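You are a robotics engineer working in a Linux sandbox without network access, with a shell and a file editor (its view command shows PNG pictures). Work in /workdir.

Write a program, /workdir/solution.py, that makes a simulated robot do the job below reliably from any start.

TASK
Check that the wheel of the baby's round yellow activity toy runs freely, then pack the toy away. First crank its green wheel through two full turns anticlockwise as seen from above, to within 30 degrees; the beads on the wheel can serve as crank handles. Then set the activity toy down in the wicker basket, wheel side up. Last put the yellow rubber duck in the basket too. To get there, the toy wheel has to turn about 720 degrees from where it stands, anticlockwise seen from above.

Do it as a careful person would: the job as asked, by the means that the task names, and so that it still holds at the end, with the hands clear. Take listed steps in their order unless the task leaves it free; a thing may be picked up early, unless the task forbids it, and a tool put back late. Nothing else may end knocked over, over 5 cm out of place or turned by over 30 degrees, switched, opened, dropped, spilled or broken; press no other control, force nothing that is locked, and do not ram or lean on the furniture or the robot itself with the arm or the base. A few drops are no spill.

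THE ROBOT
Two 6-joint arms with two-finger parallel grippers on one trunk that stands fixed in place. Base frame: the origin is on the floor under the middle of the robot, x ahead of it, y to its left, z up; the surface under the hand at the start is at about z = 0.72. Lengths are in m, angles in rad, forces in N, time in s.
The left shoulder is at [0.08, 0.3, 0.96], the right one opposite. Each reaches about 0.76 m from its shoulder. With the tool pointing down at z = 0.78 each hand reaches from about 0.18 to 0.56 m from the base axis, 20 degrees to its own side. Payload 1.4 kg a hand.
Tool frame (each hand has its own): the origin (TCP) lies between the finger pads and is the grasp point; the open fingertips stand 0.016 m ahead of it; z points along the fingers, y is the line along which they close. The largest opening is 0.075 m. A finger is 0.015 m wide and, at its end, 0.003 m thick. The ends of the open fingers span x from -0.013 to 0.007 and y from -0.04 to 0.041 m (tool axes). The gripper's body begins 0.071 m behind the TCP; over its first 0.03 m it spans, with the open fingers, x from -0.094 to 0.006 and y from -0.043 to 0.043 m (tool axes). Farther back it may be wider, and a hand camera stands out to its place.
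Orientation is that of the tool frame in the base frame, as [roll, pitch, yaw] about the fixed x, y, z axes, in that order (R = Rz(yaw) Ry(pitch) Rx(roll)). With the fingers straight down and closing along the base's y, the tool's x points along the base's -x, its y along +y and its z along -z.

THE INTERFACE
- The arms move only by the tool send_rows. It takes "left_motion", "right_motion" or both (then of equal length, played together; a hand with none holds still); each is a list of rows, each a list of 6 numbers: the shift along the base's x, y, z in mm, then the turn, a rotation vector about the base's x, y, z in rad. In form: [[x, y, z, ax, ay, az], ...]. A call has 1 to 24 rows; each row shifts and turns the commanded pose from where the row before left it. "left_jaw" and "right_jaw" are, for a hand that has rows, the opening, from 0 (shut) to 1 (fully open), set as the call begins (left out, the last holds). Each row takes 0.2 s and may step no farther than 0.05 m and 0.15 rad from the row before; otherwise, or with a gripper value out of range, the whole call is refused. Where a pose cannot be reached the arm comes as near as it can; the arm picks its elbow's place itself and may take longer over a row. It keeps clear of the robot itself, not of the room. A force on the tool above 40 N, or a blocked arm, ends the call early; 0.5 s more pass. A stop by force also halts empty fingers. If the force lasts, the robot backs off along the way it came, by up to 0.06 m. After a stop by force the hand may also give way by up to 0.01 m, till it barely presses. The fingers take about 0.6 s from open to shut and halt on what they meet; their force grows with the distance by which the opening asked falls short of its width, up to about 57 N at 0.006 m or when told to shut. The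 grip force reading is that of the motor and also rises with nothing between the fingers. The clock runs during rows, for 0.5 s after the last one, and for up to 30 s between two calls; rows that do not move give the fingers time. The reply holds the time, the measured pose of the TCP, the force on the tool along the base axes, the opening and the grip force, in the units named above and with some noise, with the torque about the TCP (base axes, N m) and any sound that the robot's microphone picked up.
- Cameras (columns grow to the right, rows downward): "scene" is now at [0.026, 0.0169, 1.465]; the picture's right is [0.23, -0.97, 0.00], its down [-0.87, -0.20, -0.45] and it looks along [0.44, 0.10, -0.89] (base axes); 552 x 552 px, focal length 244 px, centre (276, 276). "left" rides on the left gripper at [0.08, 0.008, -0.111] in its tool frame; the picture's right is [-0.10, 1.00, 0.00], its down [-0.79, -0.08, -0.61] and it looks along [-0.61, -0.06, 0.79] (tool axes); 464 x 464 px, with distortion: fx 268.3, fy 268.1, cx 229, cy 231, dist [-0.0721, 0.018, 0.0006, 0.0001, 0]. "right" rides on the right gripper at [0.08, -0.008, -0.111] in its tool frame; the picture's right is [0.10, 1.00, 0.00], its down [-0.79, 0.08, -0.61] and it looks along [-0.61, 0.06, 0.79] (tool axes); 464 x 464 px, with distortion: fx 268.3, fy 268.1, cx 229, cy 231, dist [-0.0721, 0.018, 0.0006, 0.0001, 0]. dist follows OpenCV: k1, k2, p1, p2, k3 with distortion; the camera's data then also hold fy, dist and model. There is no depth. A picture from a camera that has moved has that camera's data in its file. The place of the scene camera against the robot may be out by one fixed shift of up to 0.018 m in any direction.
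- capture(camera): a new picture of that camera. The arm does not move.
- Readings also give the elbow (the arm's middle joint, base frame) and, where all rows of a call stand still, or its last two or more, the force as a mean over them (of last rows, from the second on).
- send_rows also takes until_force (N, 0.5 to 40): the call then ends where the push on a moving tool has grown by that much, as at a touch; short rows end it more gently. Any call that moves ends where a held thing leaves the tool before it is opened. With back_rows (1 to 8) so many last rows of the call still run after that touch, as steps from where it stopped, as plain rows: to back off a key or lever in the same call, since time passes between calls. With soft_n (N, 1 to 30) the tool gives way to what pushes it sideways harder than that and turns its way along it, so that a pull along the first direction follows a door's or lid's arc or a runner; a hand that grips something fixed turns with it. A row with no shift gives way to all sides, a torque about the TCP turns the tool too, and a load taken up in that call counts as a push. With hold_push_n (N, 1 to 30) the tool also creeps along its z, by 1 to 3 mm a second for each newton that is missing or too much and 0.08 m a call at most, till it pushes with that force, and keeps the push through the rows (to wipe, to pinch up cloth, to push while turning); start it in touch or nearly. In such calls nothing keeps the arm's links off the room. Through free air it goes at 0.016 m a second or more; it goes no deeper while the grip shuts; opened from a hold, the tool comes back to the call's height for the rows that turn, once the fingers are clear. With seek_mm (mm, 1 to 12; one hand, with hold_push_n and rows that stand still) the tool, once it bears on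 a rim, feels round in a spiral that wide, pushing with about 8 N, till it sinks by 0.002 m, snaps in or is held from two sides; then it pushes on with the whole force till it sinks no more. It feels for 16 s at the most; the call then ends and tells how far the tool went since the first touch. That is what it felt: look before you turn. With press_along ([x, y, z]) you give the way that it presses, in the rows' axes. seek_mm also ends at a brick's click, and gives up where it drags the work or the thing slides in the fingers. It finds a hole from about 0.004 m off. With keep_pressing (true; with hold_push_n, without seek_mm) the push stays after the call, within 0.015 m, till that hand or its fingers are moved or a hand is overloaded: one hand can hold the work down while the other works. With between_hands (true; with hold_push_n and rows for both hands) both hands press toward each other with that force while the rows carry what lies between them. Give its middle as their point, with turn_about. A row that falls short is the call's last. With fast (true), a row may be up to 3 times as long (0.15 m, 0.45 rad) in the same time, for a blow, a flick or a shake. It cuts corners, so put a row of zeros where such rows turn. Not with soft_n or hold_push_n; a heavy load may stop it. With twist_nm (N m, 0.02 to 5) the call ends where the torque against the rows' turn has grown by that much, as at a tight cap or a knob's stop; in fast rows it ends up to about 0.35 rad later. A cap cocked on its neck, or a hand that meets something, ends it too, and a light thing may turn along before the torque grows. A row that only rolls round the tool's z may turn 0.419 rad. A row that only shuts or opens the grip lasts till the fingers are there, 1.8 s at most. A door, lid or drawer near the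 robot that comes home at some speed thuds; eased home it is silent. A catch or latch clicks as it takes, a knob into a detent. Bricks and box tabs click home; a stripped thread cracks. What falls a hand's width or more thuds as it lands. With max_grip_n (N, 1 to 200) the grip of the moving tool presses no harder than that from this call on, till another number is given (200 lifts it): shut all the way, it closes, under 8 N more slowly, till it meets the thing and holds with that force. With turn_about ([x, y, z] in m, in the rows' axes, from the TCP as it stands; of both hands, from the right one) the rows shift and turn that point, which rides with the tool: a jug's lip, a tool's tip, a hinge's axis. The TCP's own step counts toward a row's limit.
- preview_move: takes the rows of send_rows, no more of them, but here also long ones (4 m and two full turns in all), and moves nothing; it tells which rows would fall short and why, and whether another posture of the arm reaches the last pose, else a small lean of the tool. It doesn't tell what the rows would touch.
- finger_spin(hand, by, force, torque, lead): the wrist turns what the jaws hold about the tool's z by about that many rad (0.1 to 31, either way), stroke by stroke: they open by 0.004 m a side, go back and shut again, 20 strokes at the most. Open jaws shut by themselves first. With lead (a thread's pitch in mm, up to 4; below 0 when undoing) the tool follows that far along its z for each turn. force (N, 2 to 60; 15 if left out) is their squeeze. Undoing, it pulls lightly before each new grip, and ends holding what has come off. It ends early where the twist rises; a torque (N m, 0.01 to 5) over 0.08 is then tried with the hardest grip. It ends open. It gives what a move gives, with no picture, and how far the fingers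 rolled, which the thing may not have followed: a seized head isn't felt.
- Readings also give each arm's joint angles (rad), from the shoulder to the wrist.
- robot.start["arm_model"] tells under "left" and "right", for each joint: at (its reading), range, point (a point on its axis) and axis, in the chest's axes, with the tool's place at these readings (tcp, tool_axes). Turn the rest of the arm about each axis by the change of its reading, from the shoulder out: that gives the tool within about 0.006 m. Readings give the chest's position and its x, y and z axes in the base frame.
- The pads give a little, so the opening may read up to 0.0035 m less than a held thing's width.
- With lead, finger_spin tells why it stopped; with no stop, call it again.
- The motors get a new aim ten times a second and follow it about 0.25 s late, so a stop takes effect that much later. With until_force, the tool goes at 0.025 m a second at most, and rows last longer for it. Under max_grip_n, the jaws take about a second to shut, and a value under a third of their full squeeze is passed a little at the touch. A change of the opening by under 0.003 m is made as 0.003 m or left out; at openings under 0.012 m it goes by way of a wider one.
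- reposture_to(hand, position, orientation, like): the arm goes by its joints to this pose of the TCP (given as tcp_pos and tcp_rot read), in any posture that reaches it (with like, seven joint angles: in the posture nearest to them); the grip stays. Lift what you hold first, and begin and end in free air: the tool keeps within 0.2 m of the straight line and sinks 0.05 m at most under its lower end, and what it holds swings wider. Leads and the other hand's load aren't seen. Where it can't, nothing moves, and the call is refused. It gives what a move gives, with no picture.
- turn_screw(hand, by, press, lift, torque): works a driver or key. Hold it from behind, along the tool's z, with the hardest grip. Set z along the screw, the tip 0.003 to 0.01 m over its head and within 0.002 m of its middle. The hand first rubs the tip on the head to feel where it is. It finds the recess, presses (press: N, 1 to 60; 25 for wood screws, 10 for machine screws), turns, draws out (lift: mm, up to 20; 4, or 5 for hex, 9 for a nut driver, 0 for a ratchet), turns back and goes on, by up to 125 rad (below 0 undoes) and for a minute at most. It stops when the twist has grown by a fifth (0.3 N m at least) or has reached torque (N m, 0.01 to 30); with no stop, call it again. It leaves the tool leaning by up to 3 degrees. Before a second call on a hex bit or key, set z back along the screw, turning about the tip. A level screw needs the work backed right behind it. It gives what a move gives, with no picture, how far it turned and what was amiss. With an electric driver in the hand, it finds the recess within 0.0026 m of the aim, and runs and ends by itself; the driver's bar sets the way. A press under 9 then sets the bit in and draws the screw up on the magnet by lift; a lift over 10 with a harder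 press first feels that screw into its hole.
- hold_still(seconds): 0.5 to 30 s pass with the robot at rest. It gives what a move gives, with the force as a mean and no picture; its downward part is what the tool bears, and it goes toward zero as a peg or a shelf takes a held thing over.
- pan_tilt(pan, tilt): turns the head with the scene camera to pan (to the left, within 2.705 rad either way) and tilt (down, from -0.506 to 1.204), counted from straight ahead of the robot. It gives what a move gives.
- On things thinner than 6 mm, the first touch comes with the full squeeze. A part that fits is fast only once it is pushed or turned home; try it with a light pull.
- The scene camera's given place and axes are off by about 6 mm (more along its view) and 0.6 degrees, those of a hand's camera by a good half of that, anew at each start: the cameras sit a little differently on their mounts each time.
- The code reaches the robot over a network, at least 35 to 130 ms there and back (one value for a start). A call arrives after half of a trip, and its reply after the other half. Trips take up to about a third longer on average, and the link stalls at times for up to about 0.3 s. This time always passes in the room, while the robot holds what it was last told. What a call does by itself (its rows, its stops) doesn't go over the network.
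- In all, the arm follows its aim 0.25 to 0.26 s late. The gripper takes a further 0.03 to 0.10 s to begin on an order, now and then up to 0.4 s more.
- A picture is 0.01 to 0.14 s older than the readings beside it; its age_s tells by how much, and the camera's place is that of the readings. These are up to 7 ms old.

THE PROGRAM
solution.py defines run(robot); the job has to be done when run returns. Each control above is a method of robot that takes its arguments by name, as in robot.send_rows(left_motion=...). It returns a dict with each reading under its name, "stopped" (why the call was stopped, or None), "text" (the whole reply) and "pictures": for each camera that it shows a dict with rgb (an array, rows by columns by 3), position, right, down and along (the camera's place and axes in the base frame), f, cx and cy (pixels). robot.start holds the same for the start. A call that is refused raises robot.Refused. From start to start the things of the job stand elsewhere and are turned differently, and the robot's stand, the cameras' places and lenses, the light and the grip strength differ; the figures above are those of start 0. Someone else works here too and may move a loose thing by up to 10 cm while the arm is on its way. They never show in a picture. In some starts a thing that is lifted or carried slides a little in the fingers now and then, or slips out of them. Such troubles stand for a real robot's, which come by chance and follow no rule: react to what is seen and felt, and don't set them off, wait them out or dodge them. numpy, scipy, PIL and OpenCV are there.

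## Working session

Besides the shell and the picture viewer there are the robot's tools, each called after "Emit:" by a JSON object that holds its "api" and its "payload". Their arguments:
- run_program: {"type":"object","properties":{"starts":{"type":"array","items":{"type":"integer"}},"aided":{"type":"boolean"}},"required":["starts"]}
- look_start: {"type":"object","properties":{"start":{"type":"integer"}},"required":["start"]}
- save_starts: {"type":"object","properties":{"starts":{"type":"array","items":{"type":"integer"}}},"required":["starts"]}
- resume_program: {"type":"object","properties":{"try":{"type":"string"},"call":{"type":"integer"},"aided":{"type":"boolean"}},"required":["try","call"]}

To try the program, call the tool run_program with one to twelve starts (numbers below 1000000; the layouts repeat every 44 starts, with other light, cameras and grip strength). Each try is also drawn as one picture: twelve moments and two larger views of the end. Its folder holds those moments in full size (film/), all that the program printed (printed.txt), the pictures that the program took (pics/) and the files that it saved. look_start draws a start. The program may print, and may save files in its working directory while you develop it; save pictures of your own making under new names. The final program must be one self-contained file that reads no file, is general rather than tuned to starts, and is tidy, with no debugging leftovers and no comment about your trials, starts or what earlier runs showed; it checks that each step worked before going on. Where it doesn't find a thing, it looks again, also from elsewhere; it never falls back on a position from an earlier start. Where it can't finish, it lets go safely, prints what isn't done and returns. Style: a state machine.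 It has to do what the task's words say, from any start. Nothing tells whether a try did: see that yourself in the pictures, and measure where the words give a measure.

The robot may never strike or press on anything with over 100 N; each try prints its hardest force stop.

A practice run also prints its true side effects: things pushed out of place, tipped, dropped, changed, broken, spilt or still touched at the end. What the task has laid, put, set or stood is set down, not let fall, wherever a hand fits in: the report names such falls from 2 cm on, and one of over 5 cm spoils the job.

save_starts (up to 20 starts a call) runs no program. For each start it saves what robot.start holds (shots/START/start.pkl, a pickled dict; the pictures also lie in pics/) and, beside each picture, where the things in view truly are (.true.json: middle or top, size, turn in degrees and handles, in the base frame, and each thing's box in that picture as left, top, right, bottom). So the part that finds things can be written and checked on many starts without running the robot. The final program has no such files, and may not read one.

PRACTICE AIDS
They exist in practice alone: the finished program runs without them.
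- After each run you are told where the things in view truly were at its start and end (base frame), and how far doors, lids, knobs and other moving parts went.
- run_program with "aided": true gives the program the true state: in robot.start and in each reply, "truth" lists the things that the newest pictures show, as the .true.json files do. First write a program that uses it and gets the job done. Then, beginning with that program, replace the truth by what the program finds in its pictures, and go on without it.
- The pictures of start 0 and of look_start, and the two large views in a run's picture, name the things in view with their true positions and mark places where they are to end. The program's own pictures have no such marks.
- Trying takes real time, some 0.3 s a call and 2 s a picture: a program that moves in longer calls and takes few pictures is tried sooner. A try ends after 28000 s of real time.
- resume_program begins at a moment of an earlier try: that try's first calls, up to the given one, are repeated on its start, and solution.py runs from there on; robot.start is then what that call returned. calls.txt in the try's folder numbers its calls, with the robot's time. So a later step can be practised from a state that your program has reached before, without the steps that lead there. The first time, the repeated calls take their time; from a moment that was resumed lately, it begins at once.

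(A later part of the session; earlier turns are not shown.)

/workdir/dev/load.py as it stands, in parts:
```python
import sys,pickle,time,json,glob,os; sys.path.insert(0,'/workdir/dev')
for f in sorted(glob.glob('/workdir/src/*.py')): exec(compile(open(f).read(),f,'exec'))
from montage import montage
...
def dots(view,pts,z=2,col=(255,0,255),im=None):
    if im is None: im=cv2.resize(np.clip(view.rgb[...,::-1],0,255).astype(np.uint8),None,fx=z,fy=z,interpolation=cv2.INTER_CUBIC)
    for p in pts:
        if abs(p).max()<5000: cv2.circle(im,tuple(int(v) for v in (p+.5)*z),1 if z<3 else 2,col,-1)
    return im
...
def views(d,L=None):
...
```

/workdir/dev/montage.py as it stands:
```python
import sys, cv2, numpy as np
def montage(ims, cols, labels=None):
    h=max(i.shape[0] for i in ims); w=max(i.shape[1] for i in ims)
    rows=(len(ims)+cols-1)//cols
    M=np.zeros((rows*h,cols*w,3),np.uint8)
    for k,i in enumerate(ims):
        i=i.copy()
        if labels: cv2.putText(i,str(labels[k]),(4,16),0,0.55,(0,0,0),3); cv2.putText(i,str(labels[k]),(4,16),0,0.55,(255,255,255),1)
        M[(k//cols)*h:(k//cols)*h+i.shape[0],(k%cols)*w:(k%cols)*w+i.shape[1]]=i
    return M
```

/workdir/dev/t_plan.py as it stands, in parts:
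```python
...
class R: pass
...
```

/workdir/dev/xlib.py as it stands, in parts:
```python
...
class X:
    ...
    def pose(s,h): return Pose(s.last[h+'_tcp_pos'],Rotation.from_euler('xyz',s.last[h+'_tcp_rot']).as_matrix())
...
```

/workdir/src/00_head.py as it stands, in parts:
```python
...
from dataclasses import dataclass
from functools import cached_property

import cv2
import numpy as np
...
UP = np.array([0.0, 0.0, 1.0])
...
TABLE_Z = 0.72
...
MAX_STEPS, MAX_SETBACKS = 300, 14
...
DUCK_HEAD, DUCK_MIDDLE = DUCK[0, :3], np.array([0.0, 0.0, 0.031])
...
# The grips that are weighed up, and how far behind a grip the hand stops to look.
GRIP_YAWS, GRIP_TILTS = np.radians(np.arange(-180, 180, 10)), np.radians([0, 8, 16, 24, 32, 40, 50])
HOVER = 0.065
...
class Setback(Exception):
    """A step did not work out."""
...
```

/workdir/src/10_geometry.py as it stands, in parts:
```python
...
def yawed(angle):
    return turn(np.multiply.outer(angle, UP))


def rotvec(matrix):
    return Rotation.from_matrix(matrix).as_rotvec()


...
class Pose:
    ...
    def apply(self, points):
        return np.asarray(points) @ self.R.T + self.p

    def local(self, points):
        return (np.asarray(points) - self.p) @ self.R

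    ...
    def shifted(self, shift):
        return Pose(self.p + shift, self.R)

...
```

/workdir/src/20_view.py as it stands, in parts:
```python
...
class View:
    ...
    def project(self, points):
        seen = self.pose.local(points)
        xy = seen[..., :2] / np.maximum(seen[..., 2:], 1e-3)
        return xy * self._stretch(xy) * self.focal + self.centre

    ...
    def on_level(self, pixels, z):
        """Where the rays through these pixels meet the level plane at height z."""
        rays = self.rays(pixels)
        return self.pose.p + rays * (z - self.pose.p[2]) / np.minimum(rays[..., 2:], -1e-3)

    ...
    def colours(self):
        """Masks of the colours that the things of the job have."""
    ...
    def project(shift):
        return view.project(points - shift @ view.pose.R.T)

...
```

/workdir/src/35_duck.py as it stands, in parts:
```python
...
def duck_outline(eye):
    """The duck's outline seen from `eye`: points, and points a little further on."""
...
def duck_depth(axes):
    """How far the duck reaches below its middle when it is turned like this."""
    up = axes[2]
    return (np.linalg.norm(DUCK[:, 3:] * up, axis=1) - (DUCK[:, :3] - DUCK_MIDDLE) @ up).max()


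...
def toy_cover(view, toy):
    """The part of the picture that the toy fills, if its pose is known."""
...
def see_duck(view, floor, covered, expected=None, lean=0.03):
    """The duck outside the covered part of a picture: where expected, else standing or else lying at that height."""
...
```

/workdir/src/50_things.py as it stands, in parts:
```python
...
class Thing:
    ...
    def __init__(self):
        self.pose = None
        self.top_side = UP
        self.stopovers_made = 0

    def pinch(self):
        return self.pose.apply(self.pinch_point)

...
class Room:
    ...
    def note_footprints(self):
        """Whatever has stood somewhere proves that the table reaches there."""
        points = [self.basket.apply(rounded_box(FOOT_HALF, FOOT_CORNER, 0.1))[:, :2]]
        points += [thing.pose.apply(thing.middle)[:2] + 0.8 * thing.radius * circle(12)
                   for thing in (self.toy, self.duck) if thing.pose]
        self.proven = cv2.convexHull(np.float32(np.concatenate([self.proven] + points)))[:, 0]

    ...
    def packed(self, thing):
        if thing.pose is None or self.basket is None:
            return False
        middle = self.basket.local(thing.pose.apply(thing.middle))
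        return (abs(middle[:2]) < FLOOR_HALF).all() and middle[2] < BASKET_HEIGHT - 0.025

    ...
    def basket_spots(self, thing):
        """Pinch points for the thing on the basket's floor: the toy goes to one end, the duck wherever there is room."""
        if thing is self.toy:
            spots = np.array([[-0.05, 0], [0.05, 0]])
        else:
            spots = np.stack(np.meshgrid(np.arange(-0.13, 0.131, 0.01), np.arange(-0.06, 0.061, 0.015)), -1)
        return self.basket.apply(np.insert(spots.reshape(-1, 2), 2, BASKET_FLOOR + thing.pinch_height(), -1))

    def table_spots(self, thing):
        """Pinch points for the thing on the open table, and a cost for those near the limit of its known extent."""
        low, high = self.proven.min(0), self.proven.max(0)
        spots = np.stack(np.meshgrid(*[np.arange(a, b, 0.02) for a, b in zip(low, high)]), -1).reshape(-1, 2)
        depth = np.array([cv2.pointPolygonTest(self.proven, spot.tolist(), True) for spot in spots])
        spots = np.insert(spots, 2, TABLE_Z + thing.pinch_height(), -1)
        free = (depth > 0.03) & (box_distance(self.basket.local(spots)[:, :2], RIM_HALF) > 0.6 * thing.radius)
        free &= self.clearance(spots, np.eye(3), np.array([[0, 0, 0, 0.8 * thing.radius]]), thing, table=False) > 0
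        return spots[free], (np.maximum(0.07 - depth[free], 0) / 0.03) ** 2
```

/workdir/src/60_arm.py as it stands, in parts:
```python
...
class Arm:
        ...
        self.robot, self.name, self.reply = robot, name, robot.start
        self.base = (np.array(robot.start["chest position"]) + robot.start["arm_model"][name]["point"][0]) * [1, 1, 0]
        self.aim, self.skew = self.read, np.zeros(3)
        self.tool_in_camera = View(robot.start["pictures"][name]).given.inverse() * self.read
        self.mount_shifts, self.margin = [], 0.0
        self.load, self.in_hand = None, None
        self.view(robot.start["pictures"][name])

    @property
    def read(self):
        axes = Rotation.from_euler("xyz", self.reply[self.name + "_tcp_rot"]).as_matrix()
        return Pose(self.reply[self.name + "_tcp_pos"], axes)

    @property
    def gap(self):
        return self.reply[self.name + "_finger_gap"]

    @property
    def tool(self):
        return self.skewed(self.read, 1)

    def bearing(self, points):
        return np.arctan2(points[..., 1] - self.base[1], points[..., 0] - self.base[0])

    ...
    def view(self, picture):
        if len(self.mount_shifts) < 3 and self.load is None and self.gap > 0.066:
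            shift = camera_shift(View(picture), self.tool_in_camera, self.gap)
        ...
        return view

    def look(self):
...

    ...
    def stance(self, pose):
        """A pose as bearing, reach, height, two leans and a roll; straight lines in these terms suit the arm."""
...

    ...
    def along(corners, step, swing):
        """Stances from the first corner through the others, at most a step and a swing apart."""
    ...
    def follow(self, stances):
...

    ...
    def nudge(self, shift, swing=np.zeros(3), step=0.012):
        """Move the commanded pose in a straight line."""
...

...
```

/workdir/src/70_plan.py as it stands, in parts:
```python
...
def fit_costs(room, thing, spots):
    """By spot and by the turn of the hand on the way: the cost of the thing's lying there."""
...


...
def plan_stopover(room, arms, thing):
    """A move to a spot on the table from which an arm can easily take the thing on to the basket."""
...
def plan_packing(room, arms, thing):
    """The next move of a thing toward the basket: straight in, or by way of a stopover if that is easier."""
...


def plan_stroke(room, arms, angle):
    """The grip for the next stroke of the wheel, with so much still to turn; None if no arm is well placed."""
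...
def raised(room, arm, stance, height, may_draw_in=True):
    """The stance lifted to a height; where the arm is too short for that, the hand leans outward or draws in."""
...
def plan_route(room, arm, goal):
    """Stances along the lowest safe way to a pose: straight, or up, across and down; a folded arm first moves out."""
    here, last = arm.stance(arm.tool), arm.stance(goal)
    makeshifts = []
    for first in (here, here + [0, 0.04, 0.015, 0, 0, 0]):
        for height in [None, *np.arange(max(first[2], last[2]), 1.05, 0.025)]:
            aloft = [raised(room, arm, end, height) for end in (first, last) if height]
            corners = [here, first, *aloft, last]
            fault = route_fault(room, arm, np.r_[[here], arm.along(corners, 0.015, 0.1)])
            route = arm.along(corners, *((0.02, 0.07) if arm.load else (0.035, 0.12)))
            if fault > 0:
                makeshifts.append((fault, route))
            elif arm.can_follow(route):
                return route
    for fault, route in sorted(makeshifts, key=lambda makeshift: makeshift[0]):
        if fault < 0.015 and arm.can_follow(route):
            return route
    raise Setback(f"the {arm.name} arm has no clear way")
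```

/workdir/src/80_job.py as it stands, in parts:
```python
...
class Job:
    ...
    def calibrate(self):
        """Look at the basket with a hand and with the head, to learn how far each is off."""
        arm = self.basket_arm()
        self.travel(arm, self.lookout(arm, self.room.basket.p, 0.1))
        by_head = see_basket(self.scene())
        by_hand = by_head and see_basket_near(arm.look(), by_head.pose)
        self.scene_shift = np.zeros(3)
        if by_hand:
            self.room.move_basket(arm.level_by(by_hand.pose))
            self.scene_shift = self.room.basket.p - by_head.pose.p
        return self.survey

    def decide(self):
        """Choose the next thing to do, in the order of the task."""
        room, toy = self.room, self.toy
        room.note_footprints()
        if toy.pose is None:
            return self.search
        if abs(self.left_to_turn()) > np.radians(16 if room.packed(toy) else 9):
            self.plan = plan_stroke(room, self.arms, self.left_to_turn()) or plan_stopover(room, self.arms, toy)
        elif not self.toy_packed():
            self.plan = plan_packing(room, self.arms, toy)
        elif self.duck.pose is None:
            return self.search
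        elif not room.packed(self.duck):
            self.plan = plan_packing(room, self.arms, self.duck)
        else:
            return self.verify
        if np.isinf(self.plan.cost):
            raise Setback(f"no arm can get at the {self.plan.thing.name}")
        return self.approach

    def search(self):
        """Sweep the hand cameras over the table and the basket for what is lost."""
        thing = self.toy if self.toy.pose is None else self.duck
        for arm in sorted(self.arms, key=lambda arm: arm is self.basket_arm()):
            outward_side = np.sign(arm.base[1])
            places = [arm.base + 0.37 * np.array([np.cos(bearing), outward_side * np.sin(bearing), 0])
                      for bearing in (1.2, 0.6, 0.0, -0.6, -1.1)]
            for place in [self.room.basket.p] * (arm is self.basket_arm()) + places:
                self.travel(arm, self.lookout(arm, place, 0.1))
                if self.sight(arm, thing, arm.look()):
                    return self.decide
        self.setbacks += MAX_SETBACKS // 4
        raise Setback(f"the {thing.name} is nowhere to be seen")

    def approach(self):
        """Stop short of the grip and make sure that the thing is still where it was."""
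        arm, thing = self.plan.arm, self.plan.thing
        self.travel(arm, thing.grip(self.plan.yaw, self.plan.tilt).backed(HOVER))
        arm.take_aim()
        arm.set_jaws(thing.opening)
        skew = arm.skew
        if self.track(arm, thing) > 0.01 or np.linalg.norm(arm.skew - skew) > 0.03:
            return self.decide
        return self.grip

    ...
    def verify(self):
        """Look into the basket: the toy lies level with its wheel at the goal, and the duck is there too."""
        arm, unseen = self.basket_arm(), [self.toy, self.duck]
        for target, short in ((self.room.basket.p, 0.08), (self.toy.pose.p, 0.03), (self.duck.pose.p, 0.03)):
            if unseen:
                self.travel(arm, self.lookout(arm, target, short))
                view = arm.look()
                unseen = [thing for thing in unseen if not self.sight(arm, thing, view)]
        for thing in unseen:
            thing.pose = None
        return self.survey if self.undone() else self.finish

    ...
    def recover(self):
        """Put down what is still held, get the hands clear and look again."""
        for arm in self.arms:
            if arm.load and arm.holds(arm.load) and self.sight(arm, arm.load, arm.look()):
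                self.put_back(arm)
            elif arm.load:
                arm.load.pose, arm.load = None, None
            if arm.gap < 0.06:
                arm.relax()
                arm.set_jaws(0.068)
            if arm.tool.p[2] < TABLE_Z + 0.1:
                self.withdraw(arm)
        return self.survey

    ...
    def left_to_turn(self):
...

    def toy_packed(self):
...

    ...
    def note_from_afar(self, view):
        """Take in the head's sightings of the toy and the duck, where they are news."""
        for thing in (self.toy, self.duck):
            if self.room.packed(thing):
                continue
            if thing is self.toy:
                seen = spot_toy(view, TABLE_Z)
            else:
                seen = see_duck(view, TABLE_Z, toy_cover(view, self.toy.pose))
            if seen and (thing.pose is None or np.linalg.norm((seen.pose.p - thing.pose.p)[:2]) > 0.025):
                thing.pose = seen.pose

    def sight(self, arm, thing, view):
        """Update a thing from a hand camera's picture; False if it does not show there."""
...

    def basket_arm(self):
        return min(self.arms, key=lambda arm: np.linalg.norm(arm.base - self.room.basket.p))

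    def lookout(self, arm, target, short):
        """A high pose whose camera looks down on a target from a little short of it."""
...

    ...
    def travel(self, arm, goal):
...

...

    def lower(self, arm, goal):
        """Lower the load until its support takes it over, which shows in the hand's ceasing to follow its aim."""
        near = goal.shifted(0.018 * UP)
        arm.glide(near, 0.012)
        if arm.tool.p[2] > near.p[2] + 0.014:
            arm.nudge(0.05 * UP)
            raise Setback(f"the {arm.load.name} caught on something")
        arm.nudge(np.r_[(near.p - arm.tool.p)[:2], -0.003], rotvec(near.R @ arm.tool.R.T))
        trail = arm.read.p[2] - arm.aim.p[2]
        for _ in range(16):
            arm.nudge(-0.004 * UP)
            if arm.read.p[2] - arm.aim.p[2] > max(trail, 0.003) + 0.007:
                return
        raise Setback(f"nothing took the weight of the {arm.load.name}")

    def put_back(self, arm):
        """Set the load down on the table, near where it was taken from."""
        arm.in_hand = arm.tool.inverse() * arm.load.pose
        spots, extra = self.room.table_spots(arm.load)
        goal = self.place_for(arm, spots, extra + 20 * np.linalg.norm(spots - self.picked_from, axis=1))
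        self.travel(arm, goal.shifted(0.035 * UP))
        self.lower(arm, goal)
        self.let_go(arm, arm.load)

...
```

```bash
cd /workdir && cat > dev/ed.py <<'E'
def sub(path, old, new):
    s=open(path).read(); assert s.count(old)==1,(path,old,s.count(old)); open(path,'w').write(s.replace(old,new))
def between(path, a, b, new):
    s=open(path).read(); i=s.index(a); j=s.index(b,i) if b else len(s); open(path,'w').write(s[:i]+new+s[j:])
H,G,V,TO,D,B,T,A,P,J=['/workdir/src/'+n for n in '00_head.py 10_geometry.py 20_view.py 30_toy.py 35_duck.py 40_basket.py 50_things.py 60_arm.py 70_plan.py 80_job.py'.split()]
E
python3 - <<'E'
exec(open('/workdir/dev/ed.py').read())
sub(H,"np.radians([0, 8, 16, 24, 32, 40, 50])","np.radians([0, 8, 16, 24, 32, 40, 48, 56])")
sub(P,"""        for height in [None, *np.arange(max(first[2], last[2]), 1.05, 0.025)]:
            aloft = [raised(room, arm, end, height) for end in (first, last) if height]
            corners = [here, first, *aloft, last]
""","""        middle = (first + last) / 2
        vias = [[], [raised(room, arm, middle, 0)]]
        heights = np.arange(max(first[2], last[2]), 1.05, 0.025)
        for via in chain(vias, ([raised(room, arm, stance, z) for stance in (first, middle, last)] for z in heights)):
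            corners = [here, first, *via, last]
""")
sub(H,"from functools import cached_property\n","from functools import cached_property\nfrom itertools import chain\n")
sub(T,"""        self.pose = None
        self.top_side = UP
""","""        self.pose, self.seen_near = None, False
        self.top_side = UP
""")
sub(T,"""    def pinch(self):
""","""    def lose(self):
        self.pose, self.seen_near = None, False

    def pinch(self):
""")
between(J,"    def decide(self):","    def approach(self):",'''    def decide(self):
        """Choose the next thing to do, in the order of the task."""
        room, toy, duck = self.room, self.toy, self.duck
        room.note_footprints()
        if toy.pose is None or (room.packed(toy) and not toy.seen_near):
            return self.search
        if abs(self.left_to_turn()) > np.radians(16 if room.packed(toy) else 9):
            self.plan = plan_stroke(room, self.arms, self.left_to_turn()) or plan_stopover(room, self.arms, toy)
        elif not self.toy_packed():
            self.plan = plan_packing(room, self.arms, toy)
        elif duck.pose is None:
            return self.search
        elif not room.packed(duck):
            self.plan = plan_packing(room, self.arms, duck if room.has_room_for(duck) else toy)
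        else:
            return self.verify
        if np.isfinite(self.plan.cost):
            return self.approach
        if not self.plan.thing.seen_near:
            return self.search
        raise Setback(f"no arm can get at the {self.plan.thing.name}")

    def search(self):
        """Look for a thing with the hand cameras: where it is believed to be, in the basket, then all over the table."""
        thing = self.duck if self.toy.seen_near else self.toy
        stops = [(self.nearest_arm(place.p), place.p) for place in (thing.pose, self.room.basket) if place]
        for arm in sorted(self.arms, key=lambda arm: arm is not stops[-1][0]):
            bearings = np.sign(arm.base[1]) * np.array([-1.1, -0.6, 0.0, 0.6, 1.2])
            stops += [(arm, arm.base + yawed(bearing) @ [0.37, 0, 0]) for bearing in bearings]
        for arm, place in stops:
            self.travel(arm, self.lookout(arm, place, 0.1))
            if self.sight(arm, thing, arm.look()):
                return self.decide
        thing.lose()
        self.setbacks += MAX_SETBACKS // 4
        raise Setback(f"the {thing.name} is nowhere to be seen")

''')
sub(J,"""        arm = self.basket_arm()
""","""        arm = self.nearest_arm(self.room.basket.p)
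""")
sub(J,"arm, unseen = self.basket_arm(), [","arm, unseen = self.nearest_arm(self.room.basket.p), [")
sub(J,"""    def basket_arm(self):
        return min(self.arms, key=lambda arm: np.linalg.norm(arm.base - self.room.basket.p))
""","""    def nearest_arm(self, place):
        return min(self.arms, key=lambda arm: np.linalg.norm(arm.base - place))
""")
sub(J,"""        for thing in unseen:
            thing.pose = None
""","""        for thing in unseen:
            thing.lose()
""")
sub(J,"""                arm.load.pose, arm.load = None, None
""","""                arm.load.lose()
                arm.load = None
""")
sub(J,"""            thing.pose = None
            raise""","""            thing.lose()
            raise""")
sub(J,"""            if seen and (thing.pose is None or np.linalg.norm((seen.pose.p - thing.pose.p)[:2]) > 0.025):
                thing.pose = seen.pose
""","""            if seen and (thing.pose is None or np.linalg.norm((seen.pose.p - thing.pose.p)[:2]) > 0.025):
                thing.pose, thing.seen_near = seen.pose, False
""")
sub(J,"""                seen = see_duck(view, TABLE_Z, toy_cover(view, self.toy.pose))
""","""                seen = spot_duck(view, TABLE_Z, toy_cover(view, self.toy.pose))
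""")
sub(J,"""        thing.pose = seen.pose
        if thing is self.toy:
""","""        thing.pose, thing.seen_near = seen.pose, True
        if thing is self.toy:
""")
s=open(D).read().rstrip('\n')+'''


def spot_duck(view, floor, covered):
    """The duck's rough pose from afar, where its distance shows only in its resting on the floor."""
    seen = see_duck(view, floor, covered)
    if seen:
        middle = seen.pose.apply(DUCK_MIDDLE)
        seen.pose = seen.pose.shifted(view.on_level(view.project(middle), floor + duck_depth(seen.pose.R)) - middle)
    return seen


'''
open(D,'w').write(s)
sub(T,"""    def table_spots(self, thing):""","""    def has_room_for(self, thing):
        spots = self.basket_spots(thing)
        return np.isfinite(fit_costs(self, thing, spots)).any()

    def table_spots(self, thing):""")
between(J,"    def lower(self","    def put_back(",'''    def lower(self, arm, goal):
        """Lower the load until its support takes it over, which shows in the hand's ceasing to follow its aim."""
        near, start = goal.shifted(0.018 * UP), arm.stance(arm.tool)
        stances = arm.along([start, arm.stance(near)], 0.012, 0.06)
        for stretch in np.array_split(stances, (len(stances) + 1) // 2):
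            arm.follow(stretch)
            if arm.trail > 0.016:
                arm.nudge(0.05 * UP)
                raise Setback(f"the {arm.load.name} caught on something")
        arm.nudge(np.r_[(near.p - arm.tool.p)[:2], -0.003], rotvec(near.R @ arm.tool.R.T))
        free_trail = max(arm.trail, 0.003)
        for _ in range(16):
            arm.nudge(-0.004 * UP)
            if arm.trail > free_trail + 0.007:
                return
        raise Setback(f"nothing took the weight of the {arm.load.name}")

''')
sub(A,"""    def bearing(self, points):""","""    @property
    def trail(self):
        \"\"\"How far the hand stays above its aim.\"\"\"
        return self.read.p[2] - self.aim.p[2]

    def bearing(self, points):""")
E
./build.sh dev; python3 dev/t_plan.py 4 2 3 5 6 8
```

```text
1669 solution.py
4 crank: r c8.6 yaw-43 tilt24 stroke 90
     activity toy: r c11.8 yaw-23 tilt24 STOP -> [ 0.477 -0.033] clr 0.036 slack 0.83 | l c5.3 yaw9 tilt16 in -> [-0.05  0.  ] clr 0.043 slack 0.87 | 
     rubber duck: r c18.5 yaw8 tilt48 STOP -> [ 0.446 -0.005] clr 0.025 slack 0.77 | l c3.7 yaw-94 tilt0 in -> [0.096 0.009] clr 0.017 slack 1.11 |  3.0s
2 crank: r c3.6 yaw-86 tilt0 stroke 180
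     activity toy: l c4.1 yaw102 tilt0 in -> [0.05 0.  ] clr 0.028 slack 1.02 | 
     rubber duck: r c8.1 yaw-36 tilt24 STOP -> [ 0.389 -0.055] clr 0.036 slack 0.89 | r c4.5 yaw-65 tilt0 STOP -> [ 0.349 -0.055] clr 0.034 slack 0.97 | l c3.6 yaw20 tilt8 in -> [-0.1   -0.028] clr 0.015 slack 0.60 |  6.3s
3 crank: r c3.5 yaw-106 tilt0 stroke 180
     activity toy: r c6.4 yaw-26 tilt0 STOP -> [ 0.421 -0.052] clr 0.034 slack 0.64 | l c4.3 yaw24 tilt8 in -> [0.05 0.  ] clr 0.029 slack 0.91 | 
     rubber duck: r c10.8 yaw-32 tilt32 STOP -> [ 0.428 -0.046] clr 0.043 slack 0.67 | l c3.1 yaw3 tilt8 in -> [-0.098 -0.026] clr 0.018 slack 0.76 |  3.9s
5 crank: r c4.0 yaw-106 tilt8 stroke 180
     activity toy: l c4.4 yaw27 tilt8 in -> [-0.05 -0.  ] clr 0.024 slack 1.06 | 
     rubber duck: r c4.6 yaw-57 tilt0 STOP -> [ 0.463 -0.023] clr 0.044 slack 0.44 | l c3.4 yaw-2 tilt8 in -> [0.097 0.025] clr 0.018 slack 0.72 |  3.0s
6 crank: r c3.5 yaw-103 tilt0 stroke 180
     activity toy: l c6.5 yaw-25 tilt24 in -> [0.05 0.  ] clr 0.023 slack 0.88 | 
     rubber duck: r c6.3 yaw16 tilt16 STOP -> [ 0.358 -0.084] clr 0.025 slack 1.12 | l c3.1 yaw-90 tilt0 in -> [-0.096 -0.023] clr 0.021 slack 0.22 |  2.8s
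8 crank: r c3.5 yaw-102 tilt0 stroke 180
     activity toy: l c4.9 yaw46 tilt16 in -> [0.05 0.  ] clr 0.036 slack 0.86 | 
     rubber duck: r c12.8 yaw18 tilt32 STOP -> [ 0.428 -0.022] clr 0.043 slack 1.04 | l c2.6 yaw103 tilt0 in -> [-0.097  0.01 ] clr 0.025 slack 1.09 |  2.8s
```

Emit:
{"api": "run_program", "payload": {"starts": [2,3,4,5,6,8], "aided": true}}

```text
start 2: the program ran to its end; ended at 371 s after 344 calls; force stops 0; side effects: none; picture: runs/010_start2/film.png
truly, at the start (base frame, m): toy wheel middle [0.292, -0.132, 0.759], turned to 0.0 degrees (shut 0.0, open 180.0); baby activity toy middle [0.291, -0.134, 0.736], turned 154.0 degrees; wicker basket top [0.382, 0.208, 0.728], turned -144.0 degrees; rubber duck middle [0.608, -0.23, 0.758], turned -52.0 degrees; wicker basket middle [0.382, 0.208, 0.785], turned -144.0 degrees; toy car middle [0.35, -0.42, 0.751], turned -90.0 degrees; left toy key middle [0.348, -0.12, 0.754], slid to -0.0 (shut 0.0, open 0.003); right toy key middle [0.267, -0.08, 0.754], slid to -0.0 (shut 0.0, open 0.003); screwdriver middle [0.718, 0.351, 0.733], turned 42.0 degrees; screwdriver middle [0.68, -0.568, 0.731], turned 84.0 degrees; loose right pink cabinet door middle [0.692, 0.627, 0.855], turned 132.0 degrees
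truly, at the end (base frame, m): toy wheel middle [0.344, 0.176, 0.767], turned to 715.5 degrees (shut 0.0, open 180.0); baby activity toy middle [0.343, 0.175, 0.744], turned 124.0 degrees; wicker basket top [0.382, 0.208, 0.728], turned -144.0 degrees; rubber duck middle [0.453, 0.27, 0.766], turned -73.0 degrees; wicker basket middle [0.382, 0.208, 0.785], turned -144.0 degrees; toy car middle [0.35, -0.42, 0.751], turned -90.0 degrees; right toy key middle [0.349, 0.233, 0.762], slid to -0.0 (shut 0.0, open 0.003)
truly, parts that move: toy wheel turns from 0 (shut) to 180 (open) degrees: 0 at the start, 0 to 717.4 on the way, 715.5 at the end; left toy key slides from 0 (shut) to 3 (open) mm: -0 at the start, -0 to -0 on the way, -0 at the end; right toy key slides from 0 (shut) to 3 (open) mm: -0 at the start, -0 to -0 on the way, -0 at the end; right orange cabinet door turns from 0 (shut) to 150 (open) degrees: 0 at the start, 0 to 0 on the way, 0 at the end; left orange cabinet door turns from 0 (shut) to 150 (open) degrees: 0 at the start, 0 to 0 on the way, 0 at the end
#199    STOP stopped in row 7 (right hand): the held thing left the tool; the commanded pose is now the measured one
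#199    TEXT ['stopped in row 7 (right hand): the held thing left the tool; the commanded pose is now the measured one']
#199 Setback: the right arm stopped in row 7 (right hand): the held thing left the tool; the commanded pose is now the measured one
#344 Done: the wheel turned 716 degrees; the toy and the duck are in the basket.
#344 calls 344 time 371.2 cpu 20

start 3: the program ran to its end; ended at 357 s after 324 calls; force stops 0; side effects: none; picture: runs/010_start3/film.png
truly, at the start (base frame, m): toy wheel middle [0.459, -0.182, 0.759], turned to 0.0 degrees (shut 0.0, open 180.0); baby activity toy middle [0.461, -0.182, 0.736], turned -101.0 degrees; wicker basket top [0.443, 0.291, 0.728], turned -3.0 degrees; rubber duck middle [0.656, -0.298, 0.758], turned 116.0 degrees; wicker basket middle [0.443, 0.291, 0.785], turned -3.0 degrees; right toy key middle [0.415, -0.219, 0.754], slid to -0.0 (shut 0.0, open 0.003); toy car middle [0.45, -0.37, 0.751], turned -90.0 degrees; left toy key middle [0.432, -0.131, 0.754], slid to -0.0 (shut 0.0, open 0.003); screwdriver middle [0.818, 0.401, 0.733], turned 42.0 degrees
truly, at the end (base frame, m): toy wheel middle [0.5, 0.287, 0.767], turned to 710.8 degrees (shut 0.0, open 180.0); baby activity toy middle [0.502, 0.287, 0.744], turned -83.0 degrees; wicker basket top [0.443, 0.291, 0.728], turned -3.0 degrees; rubber duck middle [0.361, 0.272, 0.766], turned 165.0 degrees; wicker basket middle [0.443, 0.291, 0.785], turned -3.0 degrees; toy car middle [0.45, -0.37, 0.751], turned -90.0 degrees; left toy key middle [0.459, 0.328, 0.762], slid to -0.0 (shut 0.0, open 0.003)
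truly, parts that move: toy wheel turns from 0 (shut) to 180 (open) degrees: 0 at the start, 0 to 716.6 on the way, 710.8 at the end; right toy key slides from 0 (shut) to 3 (open) mm: -0 at the start, -0 to -0 on the way, -0 at the end; left toy key slides from 0 (shut) to 3 (open) mm: -0 at the start, -0 to -0 on the way, -0 at the end; left teal door pivot pin slides from 0 (shut) to 8 (open) mm: -0 at the start, -0 to -0 on the way, -0 at the end
#324 Done: the wheel turned 711 degrees; the toy and the duck are in the basket.
#324 calls 324 time 357.3 cpu 23

start 4: the program ran to its end; ended at 571 s after 529 calls; force stops 0; side effects: none; picture: runs/010_start4/film.png
truly, at the start (base frame, m): toy wheel middle [0.603, -0.18, 0.759], turned to 0.0 degrees (shut 0.0, open 180.0); baby activity toy middle [0.604, -0.178, 0.736], turned -37.0 degrees; wicker basket top [0.474, 0.214, 0.728], turned -180.0 degrees; rubber duck middle [0.716, -0.399, 0.758], turned 37.0 degrees; wicker basket middle [0.474, 0.214, 0.785], turned -180.0 degrees; toy car middle [0.45, -0.47, 0.751], turned -90.0 degrees; right toy key middle [0.617, -0.235, 0.754], slid to -0.0 (shut 0.0, open 0.003); right pink door pivot pin middle [0.608, 0.55, 0.866], slid to -0.0 (shut 0.0, open 0.008); right pink door handle screw middle [0.641, 0.533, 0.884], turned to 0.0 degrees (shut 0.0, open 720.0); screwdriver middle [0.818, 0.301, 0.733], turned 42.0 degrees; right teal door pivot pin middle [0.678, 0.614, 0.759], slid to -0.0 (shut 0.0, open 0.008)
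truly, at the end (base frame, m): toy wheel middle [0.529, 0.207, 0.767], turned to 720.6 degrees (shut 0.0, open 180.0); baby activity toy middle [0.529, 0.209, 0.744], turned 6.0 degrees; wicker basket top [0.474, 0.214, 0.728], turned -179.0 degrees; rubber duck middle [0.381, 0.198, 0.766], turned 137.0 degrees; wicker basket middle [0.474, 0.214, 0.785], turned -179.0 degrees; toy car middle [0.45, -0.47, 0.751], turned -90.0 degrees
truly, parts that move: toy wheel turns from 0 (shut) to 180 (open) degrees: 0 at the start, -0.9 to 724 on the way, 720.6 at the end; right toy key slides from 0 (shut) to 3 (open) mm: -0 at the start, -0 to -0 on the way, -0 at the end; right pink door pivot pin slides from 0 (shut) to 8 (open) mm: -0 at the start, -0 to -0 on the way, -0 at the end; right pink door handle screw turns from 0 (shut) to 720 (open) degrees: 0 at the start, 0 to 0 on the way, 0 at the end; right teal door pivot pin slides from 0 (shut) to 8 (open) mm: -0 at the start, -0 to -0 on the way, -0 at the end; left toy key slides from 0 (shut) to 3 (open) mm: -0 at the start, -0 to -0 on the way, -0 at the end; left teal door pivot pin slides from 0 (shut) to 8 (open) mm: -0 at the start, -0 to -0 on the way, -0 at the end; left teal door handle screw turns from 0 (shut) to 720 (open) degrees: -0 at the start, -0 to -0 on the way, -0 at the end
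#41    STOP stopped in row 7 (right hand): the held thing left the tool; the commanded pose is now the measured one
#41    TEXT ['stopped in row 7 (right hand): the held thing left the tool; the commanded pose is now the measured one']
#41 Setback: the right arm stopped in row 7 (right hand): the held thing left the tool; the commanded pose is now the measured one
#279    STOP stopped in row 6 (right hand): the held thing left the tool; the commanded pose is now the measured one
#279    TEXT ['stopped in row 6 (right hand): the held thing left the tool; the commanded pose is now the measured one']
#279 Setback: the right arm stopped in row 6 (right hand): the held thing left the tool; the commanded pose is now the measured one
#529 Done: the wheel turned 720 degrees; the toy and the duck are in the basket.
#529 calls 529 time 570.6 cpu 22

start 5: the program ran to its end; ended at 363 s after 330 calls; force stops 0; side effects: none; picture: runs/010_start5/film.png
truly, at the start (base frame, m): toy wheel middle [0.46, -0.003, 0.759], turned to 0.0 degrees (shut 0.0, open 180.0); baby activity toy middle [0.46, -0.005, 0.736], turned -173.0 degrees; wicker basket top [0.428, 0.356, 0.728], turned 167.0 degrees; rubber duck middle [0.522, -0.175, 0.758], turned 139.0 degrees; wicker basket middle [0.428, 0.356, 0.785], turned 167.0 degrees; toy car middle [0.35, -0.32, 0.751], turned -90.0 degrees; right toy key middle [0.411, 0.027, 0.754], slid to -0.0 (shut 0.0, open 0.003); left toy key middle [0.5, 0.038, 0.754], slid to -0.0 (shut 0.0, open 0.003); left teal door handle screw middle [0.648, 0.582, 0.754], turned to -0.0 degrees (shut 0.0, open 720.0); left pink door pivot pin middle [0.697, 0.577, 0.785], slid to -0.0 (shut 0.0, open 0.008); left pink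 door handle screw middle [0.69, 0.612, 0.806], turned to -0.0 degrees (shut 0.0, open 720.0)
truly, at the end (base frame, m): toy wheel middle [0.479, 0.344, 0.767], turned to 719.6 degrees (shut 0.0, open 180.0); baby activity toy middle [0.481, 0.344, 0.744], turned -99.0 degrees; wicker basket top [0.428, 0.356, 0.728], turned 167.0 degrees; rubber duck middle [0.333, 0.339, 0.766], turned 140.0 degrees; wicker basket middle [0.428, 0.356, 0.785], turned 167.0 degrees; toy car middle [0.35, -0.32, 0.751], turned -90.0 degrees; cabinet top panel middle [0.334, -0.815, 0.74], turned -94.0 degrees; left toy key middle [0.45, 0.394, 0.762], slid to -0.0 (shut 0.0, open 0.003); right toy key middle [0.437, 0.305, 0.762], slid to -0.0 (shut 0.0, open 0.003)
truly, parts that move: toy wheel turns from 0 (shut) to 180 (open) degrees: 0 at the start, 0 to 721.4 on the way, 719.6 at the end; right toy key slides from 0 (shut) to 3 (open) mm: -0 at the start, -0 to -0 on the way, -0 at the end; left toy key slides from 0 (shut) to 3 (open) mm: -0 at the start, -0 to -0 on the way, -0 at the end; left teal door handle screw turns from 0 (shut) to 720 (open) degrees: -0 at the start, -0 to -0 on the way, -0 at the end; left pink door pivot pin slides from 0 (shut) to 8 (open) mm: -0 at the start, -0 to -0 on the way, -0 at the end; left pink door handle screw turns from 0 (shut) to 720 (open) degrees: -0 at the start, -0 to -0 on the way, -0 at the end; right pink door pivot pin slides from 0 (shut) to 8 (open) mm: -0 at the start, -0 to -0 on the way, -0 at the end; left teal door pivot pin slides from 0 (shut) to 8 (open) mm: -0 at the start, -0 to -0 on the way, -0 at the end
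#322 Setback: the rubber duck is not in view
#330 Done: the wheel turned 720 degrees; the toy and the duck are in the basket.
#330 calls 330 time 363.4 cpu 20

start 6: the program ran to its end; ended at 338 s after 296 calls; force stops 0; side effects: none; picture: runs/010_start6/film.png
truly, at the start (base frame, m): toy wheel middle [0.384, -0.165, 0.759], turned to 0.0 degrees (shut 0.0, open 180.0); baby activity toy middle [0.382, -0.165, 0.736], turned 76.0 degrees; wicker basket top [0.414, 0.199, 0.728], turned -98.0 degrees; rubber duck middle [0.586, -0.264, 0.758], turned 21.0 degrees; wicker basket middle [0.414, 0.199, 0.785], turned -98.0 degrees; left toy key middle [0.408, -0.218, 0.754], slid to -0.0 (shut 0.0, open 0.003); toy car middle [0.35, -0.42, 0.751], turned -90.0 degrees; right toy key middle [0.43, -0.131, 0.754], slid to -0.0 (shut 0.0, open 0.003); screwdriver middle [0.718, 0.351, 0.733], turned 42.0 degrees; screwdriver middle [0.68, -0.568, 0.731], turned 84.0 degrees; loose right pink cabinet door middle [0.692, 0.627, 0.855], turned 132.0 degrees
truly, at the end (base frame, m): toy wheel middle [0.398, 0.154, 0.767], turned to 713.4 degrees (shut 0.0, open 180.0); baby activity toy middle [0.396, 0.155, 0.744], turned 78.0 degrees; wicker basket top [0.414, 0.199, 0.728], turned -98.0 degrees; rubber duck middle [0.448, 0.295, 0.766], turned 144.0 degrees; wicker basket middle [0.414, 0.199, 0.785], turned -98.0 degrees; toy car middle [0.35, -0.42, 0.751], turned -90.0 degrees
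truly, parts that move: toy wheel turns from 0 (shut) to 180 (open) degrees: 0 at the start, -0.4 to 714.8 on the way, 713.4 at the end; left toy key slides from 0 (shut) to 3 (open) mm: -0 at the start, -0 to -0 on the way, -0 at the end; right toy key slides from 0 (shut) to 3 (open) mm: -0 at the start, -0 to -0 on the way, -0 at the end; right orange cabinet door turns from 0 (shut) to 150 (open) degrees: 0 at the start, 0 to 0 on the way, 0 at the end; left orange cabinet door turns from 0 (shut) to 150 (open) degrees: 0 at the start, 0 to 0 on the way, 0 at the end; right pink door pivot pin slides from 0 (shut) to 8 (open) mm: -0 at the start, -0 to -0 on the way, -0 at the end; left pink door pivot pin slides from 0 (shut) to 8 (open) mm: -0 at the start, -0 to -0 on the way, -0 at the end
#139    STOP stopped in row 4 (right hand): the held thing left the tool; the commanded pose is now the measured one
#139    TEXT ['stopped in row 4 (right hand): the held thing left the tool; the commanded pose is now the measured one']
#139 Setback: the right arm stopped in row 4 (right hand): the held thing left the tool; the commanded pose is now the measured one
#296 Done: the wheel turned 713 degrees; the toy and the duck are in the basket.
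#296 calls 296 time 337.7 cpu 23

start 8: the program ran to its end; ended at 335 s after 299 calls; force stops 0; side effects: none; picture: runs/010_start8/film.png
truly, at the start (base frame, m): toy wheel middle [0.429, -0.075, 0.759], turned to 0.0 degrees (shut 0.0, open 180.0); baby activity toy middle [0.427, -0.075, 0.736], turned 104.0 degrees; wicker basket top [0.482, 0.285, 0.728], turned 0.0 degrees; rubber duck middle [0.667, -0.264, 0.758], turned -102.0 degrees; wicker basket middle [0.482, 0.285, 0.785], turned 0.0 degrees; toy car middle [0.45, -0.37, 0.751], turned -90.0 degrees; left toy key middle [0.475, -0.109, 0.754], slid to -0.0 (shut 0.0, open 0.003); right toy key middle [0.453, -0.022, 0.754], slid to -0.0 (shut 0.0, open 0.003); screwdriver middle [0.818, 0.401, 0.733], turned 42.0 degrees
truly, at the end (base frame, m): toy wheel middle [0.534, 0.284, 0.767], turned to 711.3 degrees (shut 0.0, open 180.0); baby activity toy middle [0.532, 0.284, 0.744], turned 88.0 degrees; wicker basket top [0.482, 0.285, 0.728], turned 0.0 degrees; rubber duck middle [0.387, 0.294, 0.766], turned -142.0 degrees; wicker basket middle [0.482, 0.285, 0.785], turned 0.0 degrees; toy car middle [0.45, -0.37, 0.751], turned -90.0 degrees
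truly, parts that move: toy wheel turns from 0 (shut) to 180 (open) degrees: 0 at the start, -0.3 to 717.8 on the way, 711.3 at the end; left toy key slides from 0 (shut) to 3 (open) mm: -0 at the start, -0 to -0 on the way, -0 at the end; right toy key slides from 0 (shut) to 3 (open) mm: -0 at the start, -0 to -0 on the way, -0 at the end; right orange cabinet door turns from 0 (shut) to 150 (open) degrees: 0 at the start, 0 to 0 on the way, 0 at the end; right pink door pivot pin slides from 0 (shut) to 8 (open) mm: -0 at the start, -0 to -0 on the way, -0 at the end
#291 Setback: the rubber duck is not in view
#299 Done: the wheel turned 711 degrees; the toy and the duck are in the basket.
#299 calls 299 time 335.4 cpu 17
```

```bash
cd /workdir && for s in 2 4 6; do echo "== $s"; grep -B7 -A9 "STOP stopped" runs/010_start$s/trace.txt | grep -v "TEXT\|basket \|Setback" | cut -c1-220; done; for s in 5 8; do echo "== $s"; grep -B9 -A14 "not in view" runs/010_start$s/trace.txt | grep -v "TEXT\|basket " | cut -c1-220; done
```

```text
== 2
[180  205.9] grip
      #187 duck q 0.88 at [ 0.611 -0.234  0.746] yaw -54 lean 0.0 in tool [-2.8  0.6 27.7] miss [-8.7  2.6 23. ]  gap 0.0679 ([0.608, -0.23, 0.758], -52.0, 0, '')
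      #191 duck q 0.87 at [ 0.611 -0.236  0.745] yaw -54 lean 0.0 in tool [-3.5 -1.2  9.4] miss [-1.6  1.9  6.1]  gap 0.0679 ([0.608, -0.23, 0.758], -52.0, 0, '')
      #194 duck q 0.77 at [ 0.611 -0.236  0.746] yaw -55 lean 0.0 in tool [-4.  -0.8  2.9] miss [ 0.3  0.7 -0.1]  gap 0.0679 ([0.608, -0.23, 0.758], -52.0, 0, '')
[195  217.3] lift
      #197 duck q 0.76 at [ 0.605 -0.237  0.772] yaw -47 lean 2.2 in tool [-4.1 -0.5  2.5]   gap 0.0421 ([0.601, -0.233, 0.782], -45.0, 2, '')
[197  219.1] carry_to_table
   STOP stopped in row 7 (right hand): the held thing left the tool; the commanded pose is now the measured one
[199  222.4] recover
[202  225.9] survey
[205  230.9] decide
      plan right rubber duck cost 8.6 yaw -20 tilt 24 stroke 0 stop True
[205  230.9] approach
== 4
[ 23   30.1] grip
      #27  toy q 0.75 at [ 0.607 -0.182  0.73 ] yaw -34 lean 0.0 in tool [ 1.5 -1.  39. ] miss [-10.    0.9  22.5] turned 0.0 skew [ 1.9 -3.7] gap 0.0711 ([0.604, -0.178, 0.736], -37.0, 0, 0.0)
      #32  toy q 0.66 at [ 0.607 -0.182  0.73 ] yaw -35 lean 0.0 in tool [ 0.8 -0.1 19.4] miss [-2.7  0.1  4.2] turned 0.0 skew [ 1.9 -3.6] gap 0.0711 ([0.604, -0.178, 0.736], -37.0, 0, 0.0)
      #36  toy q 0.63 at [ 0.607 -0.182  0.73 ] yaw -35 lean 0.0 in tool [ 1.5  0.1 14.4] miss [-0.  -0.1 -0.1] turned 0.0 skew [ 1.9 -3.7] gap 0.0711 ([0.604, -0.178, 0.737], -37.0, 0, -0.0)
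[ 37   41.6] lift
      #39  toy q 0.61 at [ 0.596 -0.186  0.748] yaw -36 lean 1.7 in tool [ 1.9 -0.2 13.9]  turned 0.8 skew [ 1.9 -3.7] gap 0.056 ([0.592, -0.181, 0.753], -38.0, 2, 1.7)
[ 39   43.4] carry_to_table
   STOP stopped in row 7 (right hand): the held thing left the tool; the commanded pose is now the measured one
[ 41   46.1] recover
[ 44   49.7] survey
[ 48   56.0] decide
      plan right activity toy cost 8.0 yaw -55 tilt 24 stroke 110 stop False
[ 48   56.0] approach
--
[254  263.9] approach
      #259  toy q 0.90 at [ 0.561 -0.16   0.731] yaw -17 lean 0.0 in tool [ 1.   2.4 84.4] miss [-18.4  -6.5  67.4] turned 720.3 skew [ 1.3 -3.6] gap 0.0708 ([0.559, -0.157, 0.737], -20.0, 0, 720.9)
[259  271.5] grip
      #262  toy q 0.79 at [ 0.561 -0.159  0.731] yaw -17 lean 0.0 in tool [ 0.6  0.8 40.4] miss [-6.7 -2.2 25.1] turned 720.1 skew [ 1.4 -3.6] gap 0.0708 ([0.559, -0.157, 0.737], -20.0, 0, 720.9)
      #269  toy q 0.72 at [ 0.562 -0.16   0.732] yaw -17 lean 0.0 in tool [-0.3 -1.  19. ] miss [-2.1  0.7  4.3] turned 720.8 skew [ 1.4 -3.6] gap 0.0708 ([0.559, -0.157, 0.737], -20.0, 0, 720.9)
      #277  toy q 0.70 at [ 0.562 -0.161  0.731] yaw -17 lean 0.0 in tool [ 0.9 -1.  13.6] miss [ 0.5  1.1 -0.5] turned 720.6 skew [ 1.3 -3.6] gap 0.0708 ([0.559, -0.157, 0.737], -20.0, 0, 720.9)
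[278  286.5] lift
   STOP stopped in row 6 (right hand): the held thing left the tool; the commanded pose is now the measured one
[279  288.8] recover
[282  292.4] survey
[285  297.5] decide
      plan right activity toy cost 9.3 yaw 114 tilt 0 stroke 0 stop True
[285  297.5] approach
== 6
[127  149.2] grip
      #130  toy q 0.84 at [ 0.398 -0.169  0.737] yaw 77 lean 0.0 in tool [-1.3  0.6 37.8] miss [ 0.4 -0.8 25. ] turned 714.3 skew [1.3 0.5] gap 0.0706 ([0.398, -0.171, 0.737], 78.0, 0, 714.8)
      #132  toy q 0.80 at [ 0.399 -0.169  0.737] yaw 77 lean 0.0 in tool [-2.2 -0.3 19.2] miss [0.1 0.4 6.4] turned 714.1 skew [1.3 0.6] gap 0.0706 ([0.398, -0.171, 0.737], 78.0, 0, 714.8)
      #134  toy q 0.76 at [ 0.399 -0.169  0.737] yaw 77 lean 0.0 in tool [-2.  -0.5 12.4] miss [ 0.2  0.5 -0.4] turned 714.4 skew [1.3 0.6] gap 0.0706 ([0.398, -0.171, 0.737], 78.0, 0, 714.8)
[135  155.2] lift
      #137  toy q 0.71 at [ 0.39  -0.172  0.768] yaw 77 lean 1.6 in tool [-2.4  0.  11.8]  turned 713.9 skew [1.3 0.6] gap 0.0558 ([0.39, -0.174, 0.767], 78.0, 1, 714.7)
[137  156.9] carry_to_table
   STOP stopped in row 4 (right hand): the held thing left the tool; the commanded pose is now the measured one
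[139  158.6] recover
[142  162.1] survey
[145  166.5] decide
      plan left activity toy cost 4.7 yaw -15 tilt 16 stroke 0 stop False
[145  166.5] approach
== 5
[293  319.6] lift
      #295 duck q 0.53 at [ 0.467 -0.063  0.774] yaw 156 lean 0.9 in tool [ -7.  -13.4   9. ]   gap 0.0423 ([0.467, -0.06, 0.785], 120.0, 2, '')
[295  321.4] carry_to_basket
      #299 rubber duck NOT SEEN ([0.329, 0.339, 0.931], 140.0, 2, '')
      lowered: miss [  5.7   1.5 -11.5] trail [ 4.5  1.4 13.5] z [137.8 114.2  91.2  67.9  46.3  22.   17.4  14.1   9.7   6.1   2.5  -1.9  -5.1  -9.4 -10.1 -10.6 -10.9] Fz [1.1, 0.8, 2.3, 1.8, 1.1, 2.1, 0.6, 1.9, 2.4, 2.
[317  345.6] release
      #321 rubber duck NOT SEEN ([0.333, 0.339, 0.766], 140.0, 0, '')
      #322 rubber duck NOT SEEN ([0.333, 0.339, 0.766], 140.0, 0, '')
Setback: the rubber duck is not in view
[322  349.0] recover
[322  349.0] survey
[325  355.3] decide
[325  355.3] verify
      #328  toy q 0.84 at [0.478 0.345 0.741] yaw -99 lean 0.0 in tool [-128.8  -13.1  219.5]  turned 719.9 skew [ 0.7 -1.2] gap 0.0622 ([0.481, 0.344, 0.744], -99.0, 0, 719.6)
      #328 duck q 0.71 at [0.331 0.338 0.766] yaw 141 lean 0.0 in tool [ 28.7  13.6 192.3] miss [ 34.  -10.6 190.6]  gap 0.0622 ([0.333, 0.339, 0.766], 140.0, 0, '')
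[328  359.4] finish
Done: the wheel turned 720 degrees; the toy and the duck are in the basket.
calls 330 time 363.4 cpu 20
== 8
[266  295.5] lift
      #268 duck q 0.79 at [ 0.435 -0.043  0.785] yaw -100 lean 2.0 in tool [-4.1  0.3  2.7]   gap 0.042 ([0.437, -0.036, 0.787], -102.0, 2, '')
[268  297.3] carry_to_basket
      #272 duck q 0.66 at [0.384 0.289 0.916] yaw -136 lean 3.2 in tool [-4.3 -0.1 -0.2]   gap 0.042 ([0.385, 0.29, 0.918], -142.0, 2, '')
      lowered: miss [ 0.3 -0.2  1. ] trail [ 2.1 -1.1 10. ] z [134.6 112.2  89.9  66.4  43.8  20.5  17.2  13.2   8.4   4.6   1.    0.6   0.4] Fz [2.3, 1.3, 1.4, 1.8, 1.0, 2.1, 0.9, 1.2, 1.7, 1.6, 1.7, 5.4, 7.6]
[286  316.5] release
      #290 rubber duck NOT SEEN ([0.387, 0.294, 0.766], -142.0, 0, '')
      #291 rubber duck NOT SEEN ([0.387, 0.294, 0.766], -142.0, 0, '')
Setback: the rubber duck is not in view
[291  319.9] recover
[291  319.9] survey
[294  325.0] decide
[294  325.0] verify
      #297  toy q 0.83 at [0.533 0.283 0.748] yaw 90 lean 0.0 in tool [-127.4    6.4  210.5]  turned 711.0 skew [1.6 1.6] gap 0.062 ([0.532, 0.284, 0.744], 88.0, 0, 711.3)
      #297 duck q 0.60 at [0.385 0.293 0.767] yaw -141 lean 0.0 in tool [ 33.2   0.1 187.4] miss [ 32.    4.4 184.9]  gap 0.062 ([0.387, 0.294, 0.766], -142.0, 0, '')
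[297  330.3] finish
Done: the wheel turned 711 degrees; the toy and the duck are in the basket.
calls 299 time 335.4 cpu 17
```

```bash
cd /workdir && cat > dev/t_dv.py <<'E'
exec(open('/workdir/dev/load.py').read())
ims=[]
for spec in sys.argv[1:]:
    d,ns=spec.split(':'); ns=[int(n) for n in ns.split(',')]
    for w in views(d):
        if w['n'] in ns and w['name']=='rubber duck':
            v=w['v']; im=dots(v,[],1)
            if w['before']:
                pts,_=duck_outline(w['before'].local(v.pose.p)); im=dots(v,v.project(w['before'].apply(pts)),1,im=im)
            m=np.zeros_like(im); m[v.colours['wicker']>0]=(60,90,140); m[v.colours['yellow']>0]=(0,255,255); m[v.colours['beak']>0]=(0,0,255); m[v.colours['dark']>0]=(80,80,80)
            ims.append(np.vstack([im,m]))
cv2.imwrite('/workdir/view/dv.png',np.hstack(ims))
E
python3 dev/t_dv.py 010_start5:295,299,321 010_start8:290
```

```text
(no output)
```

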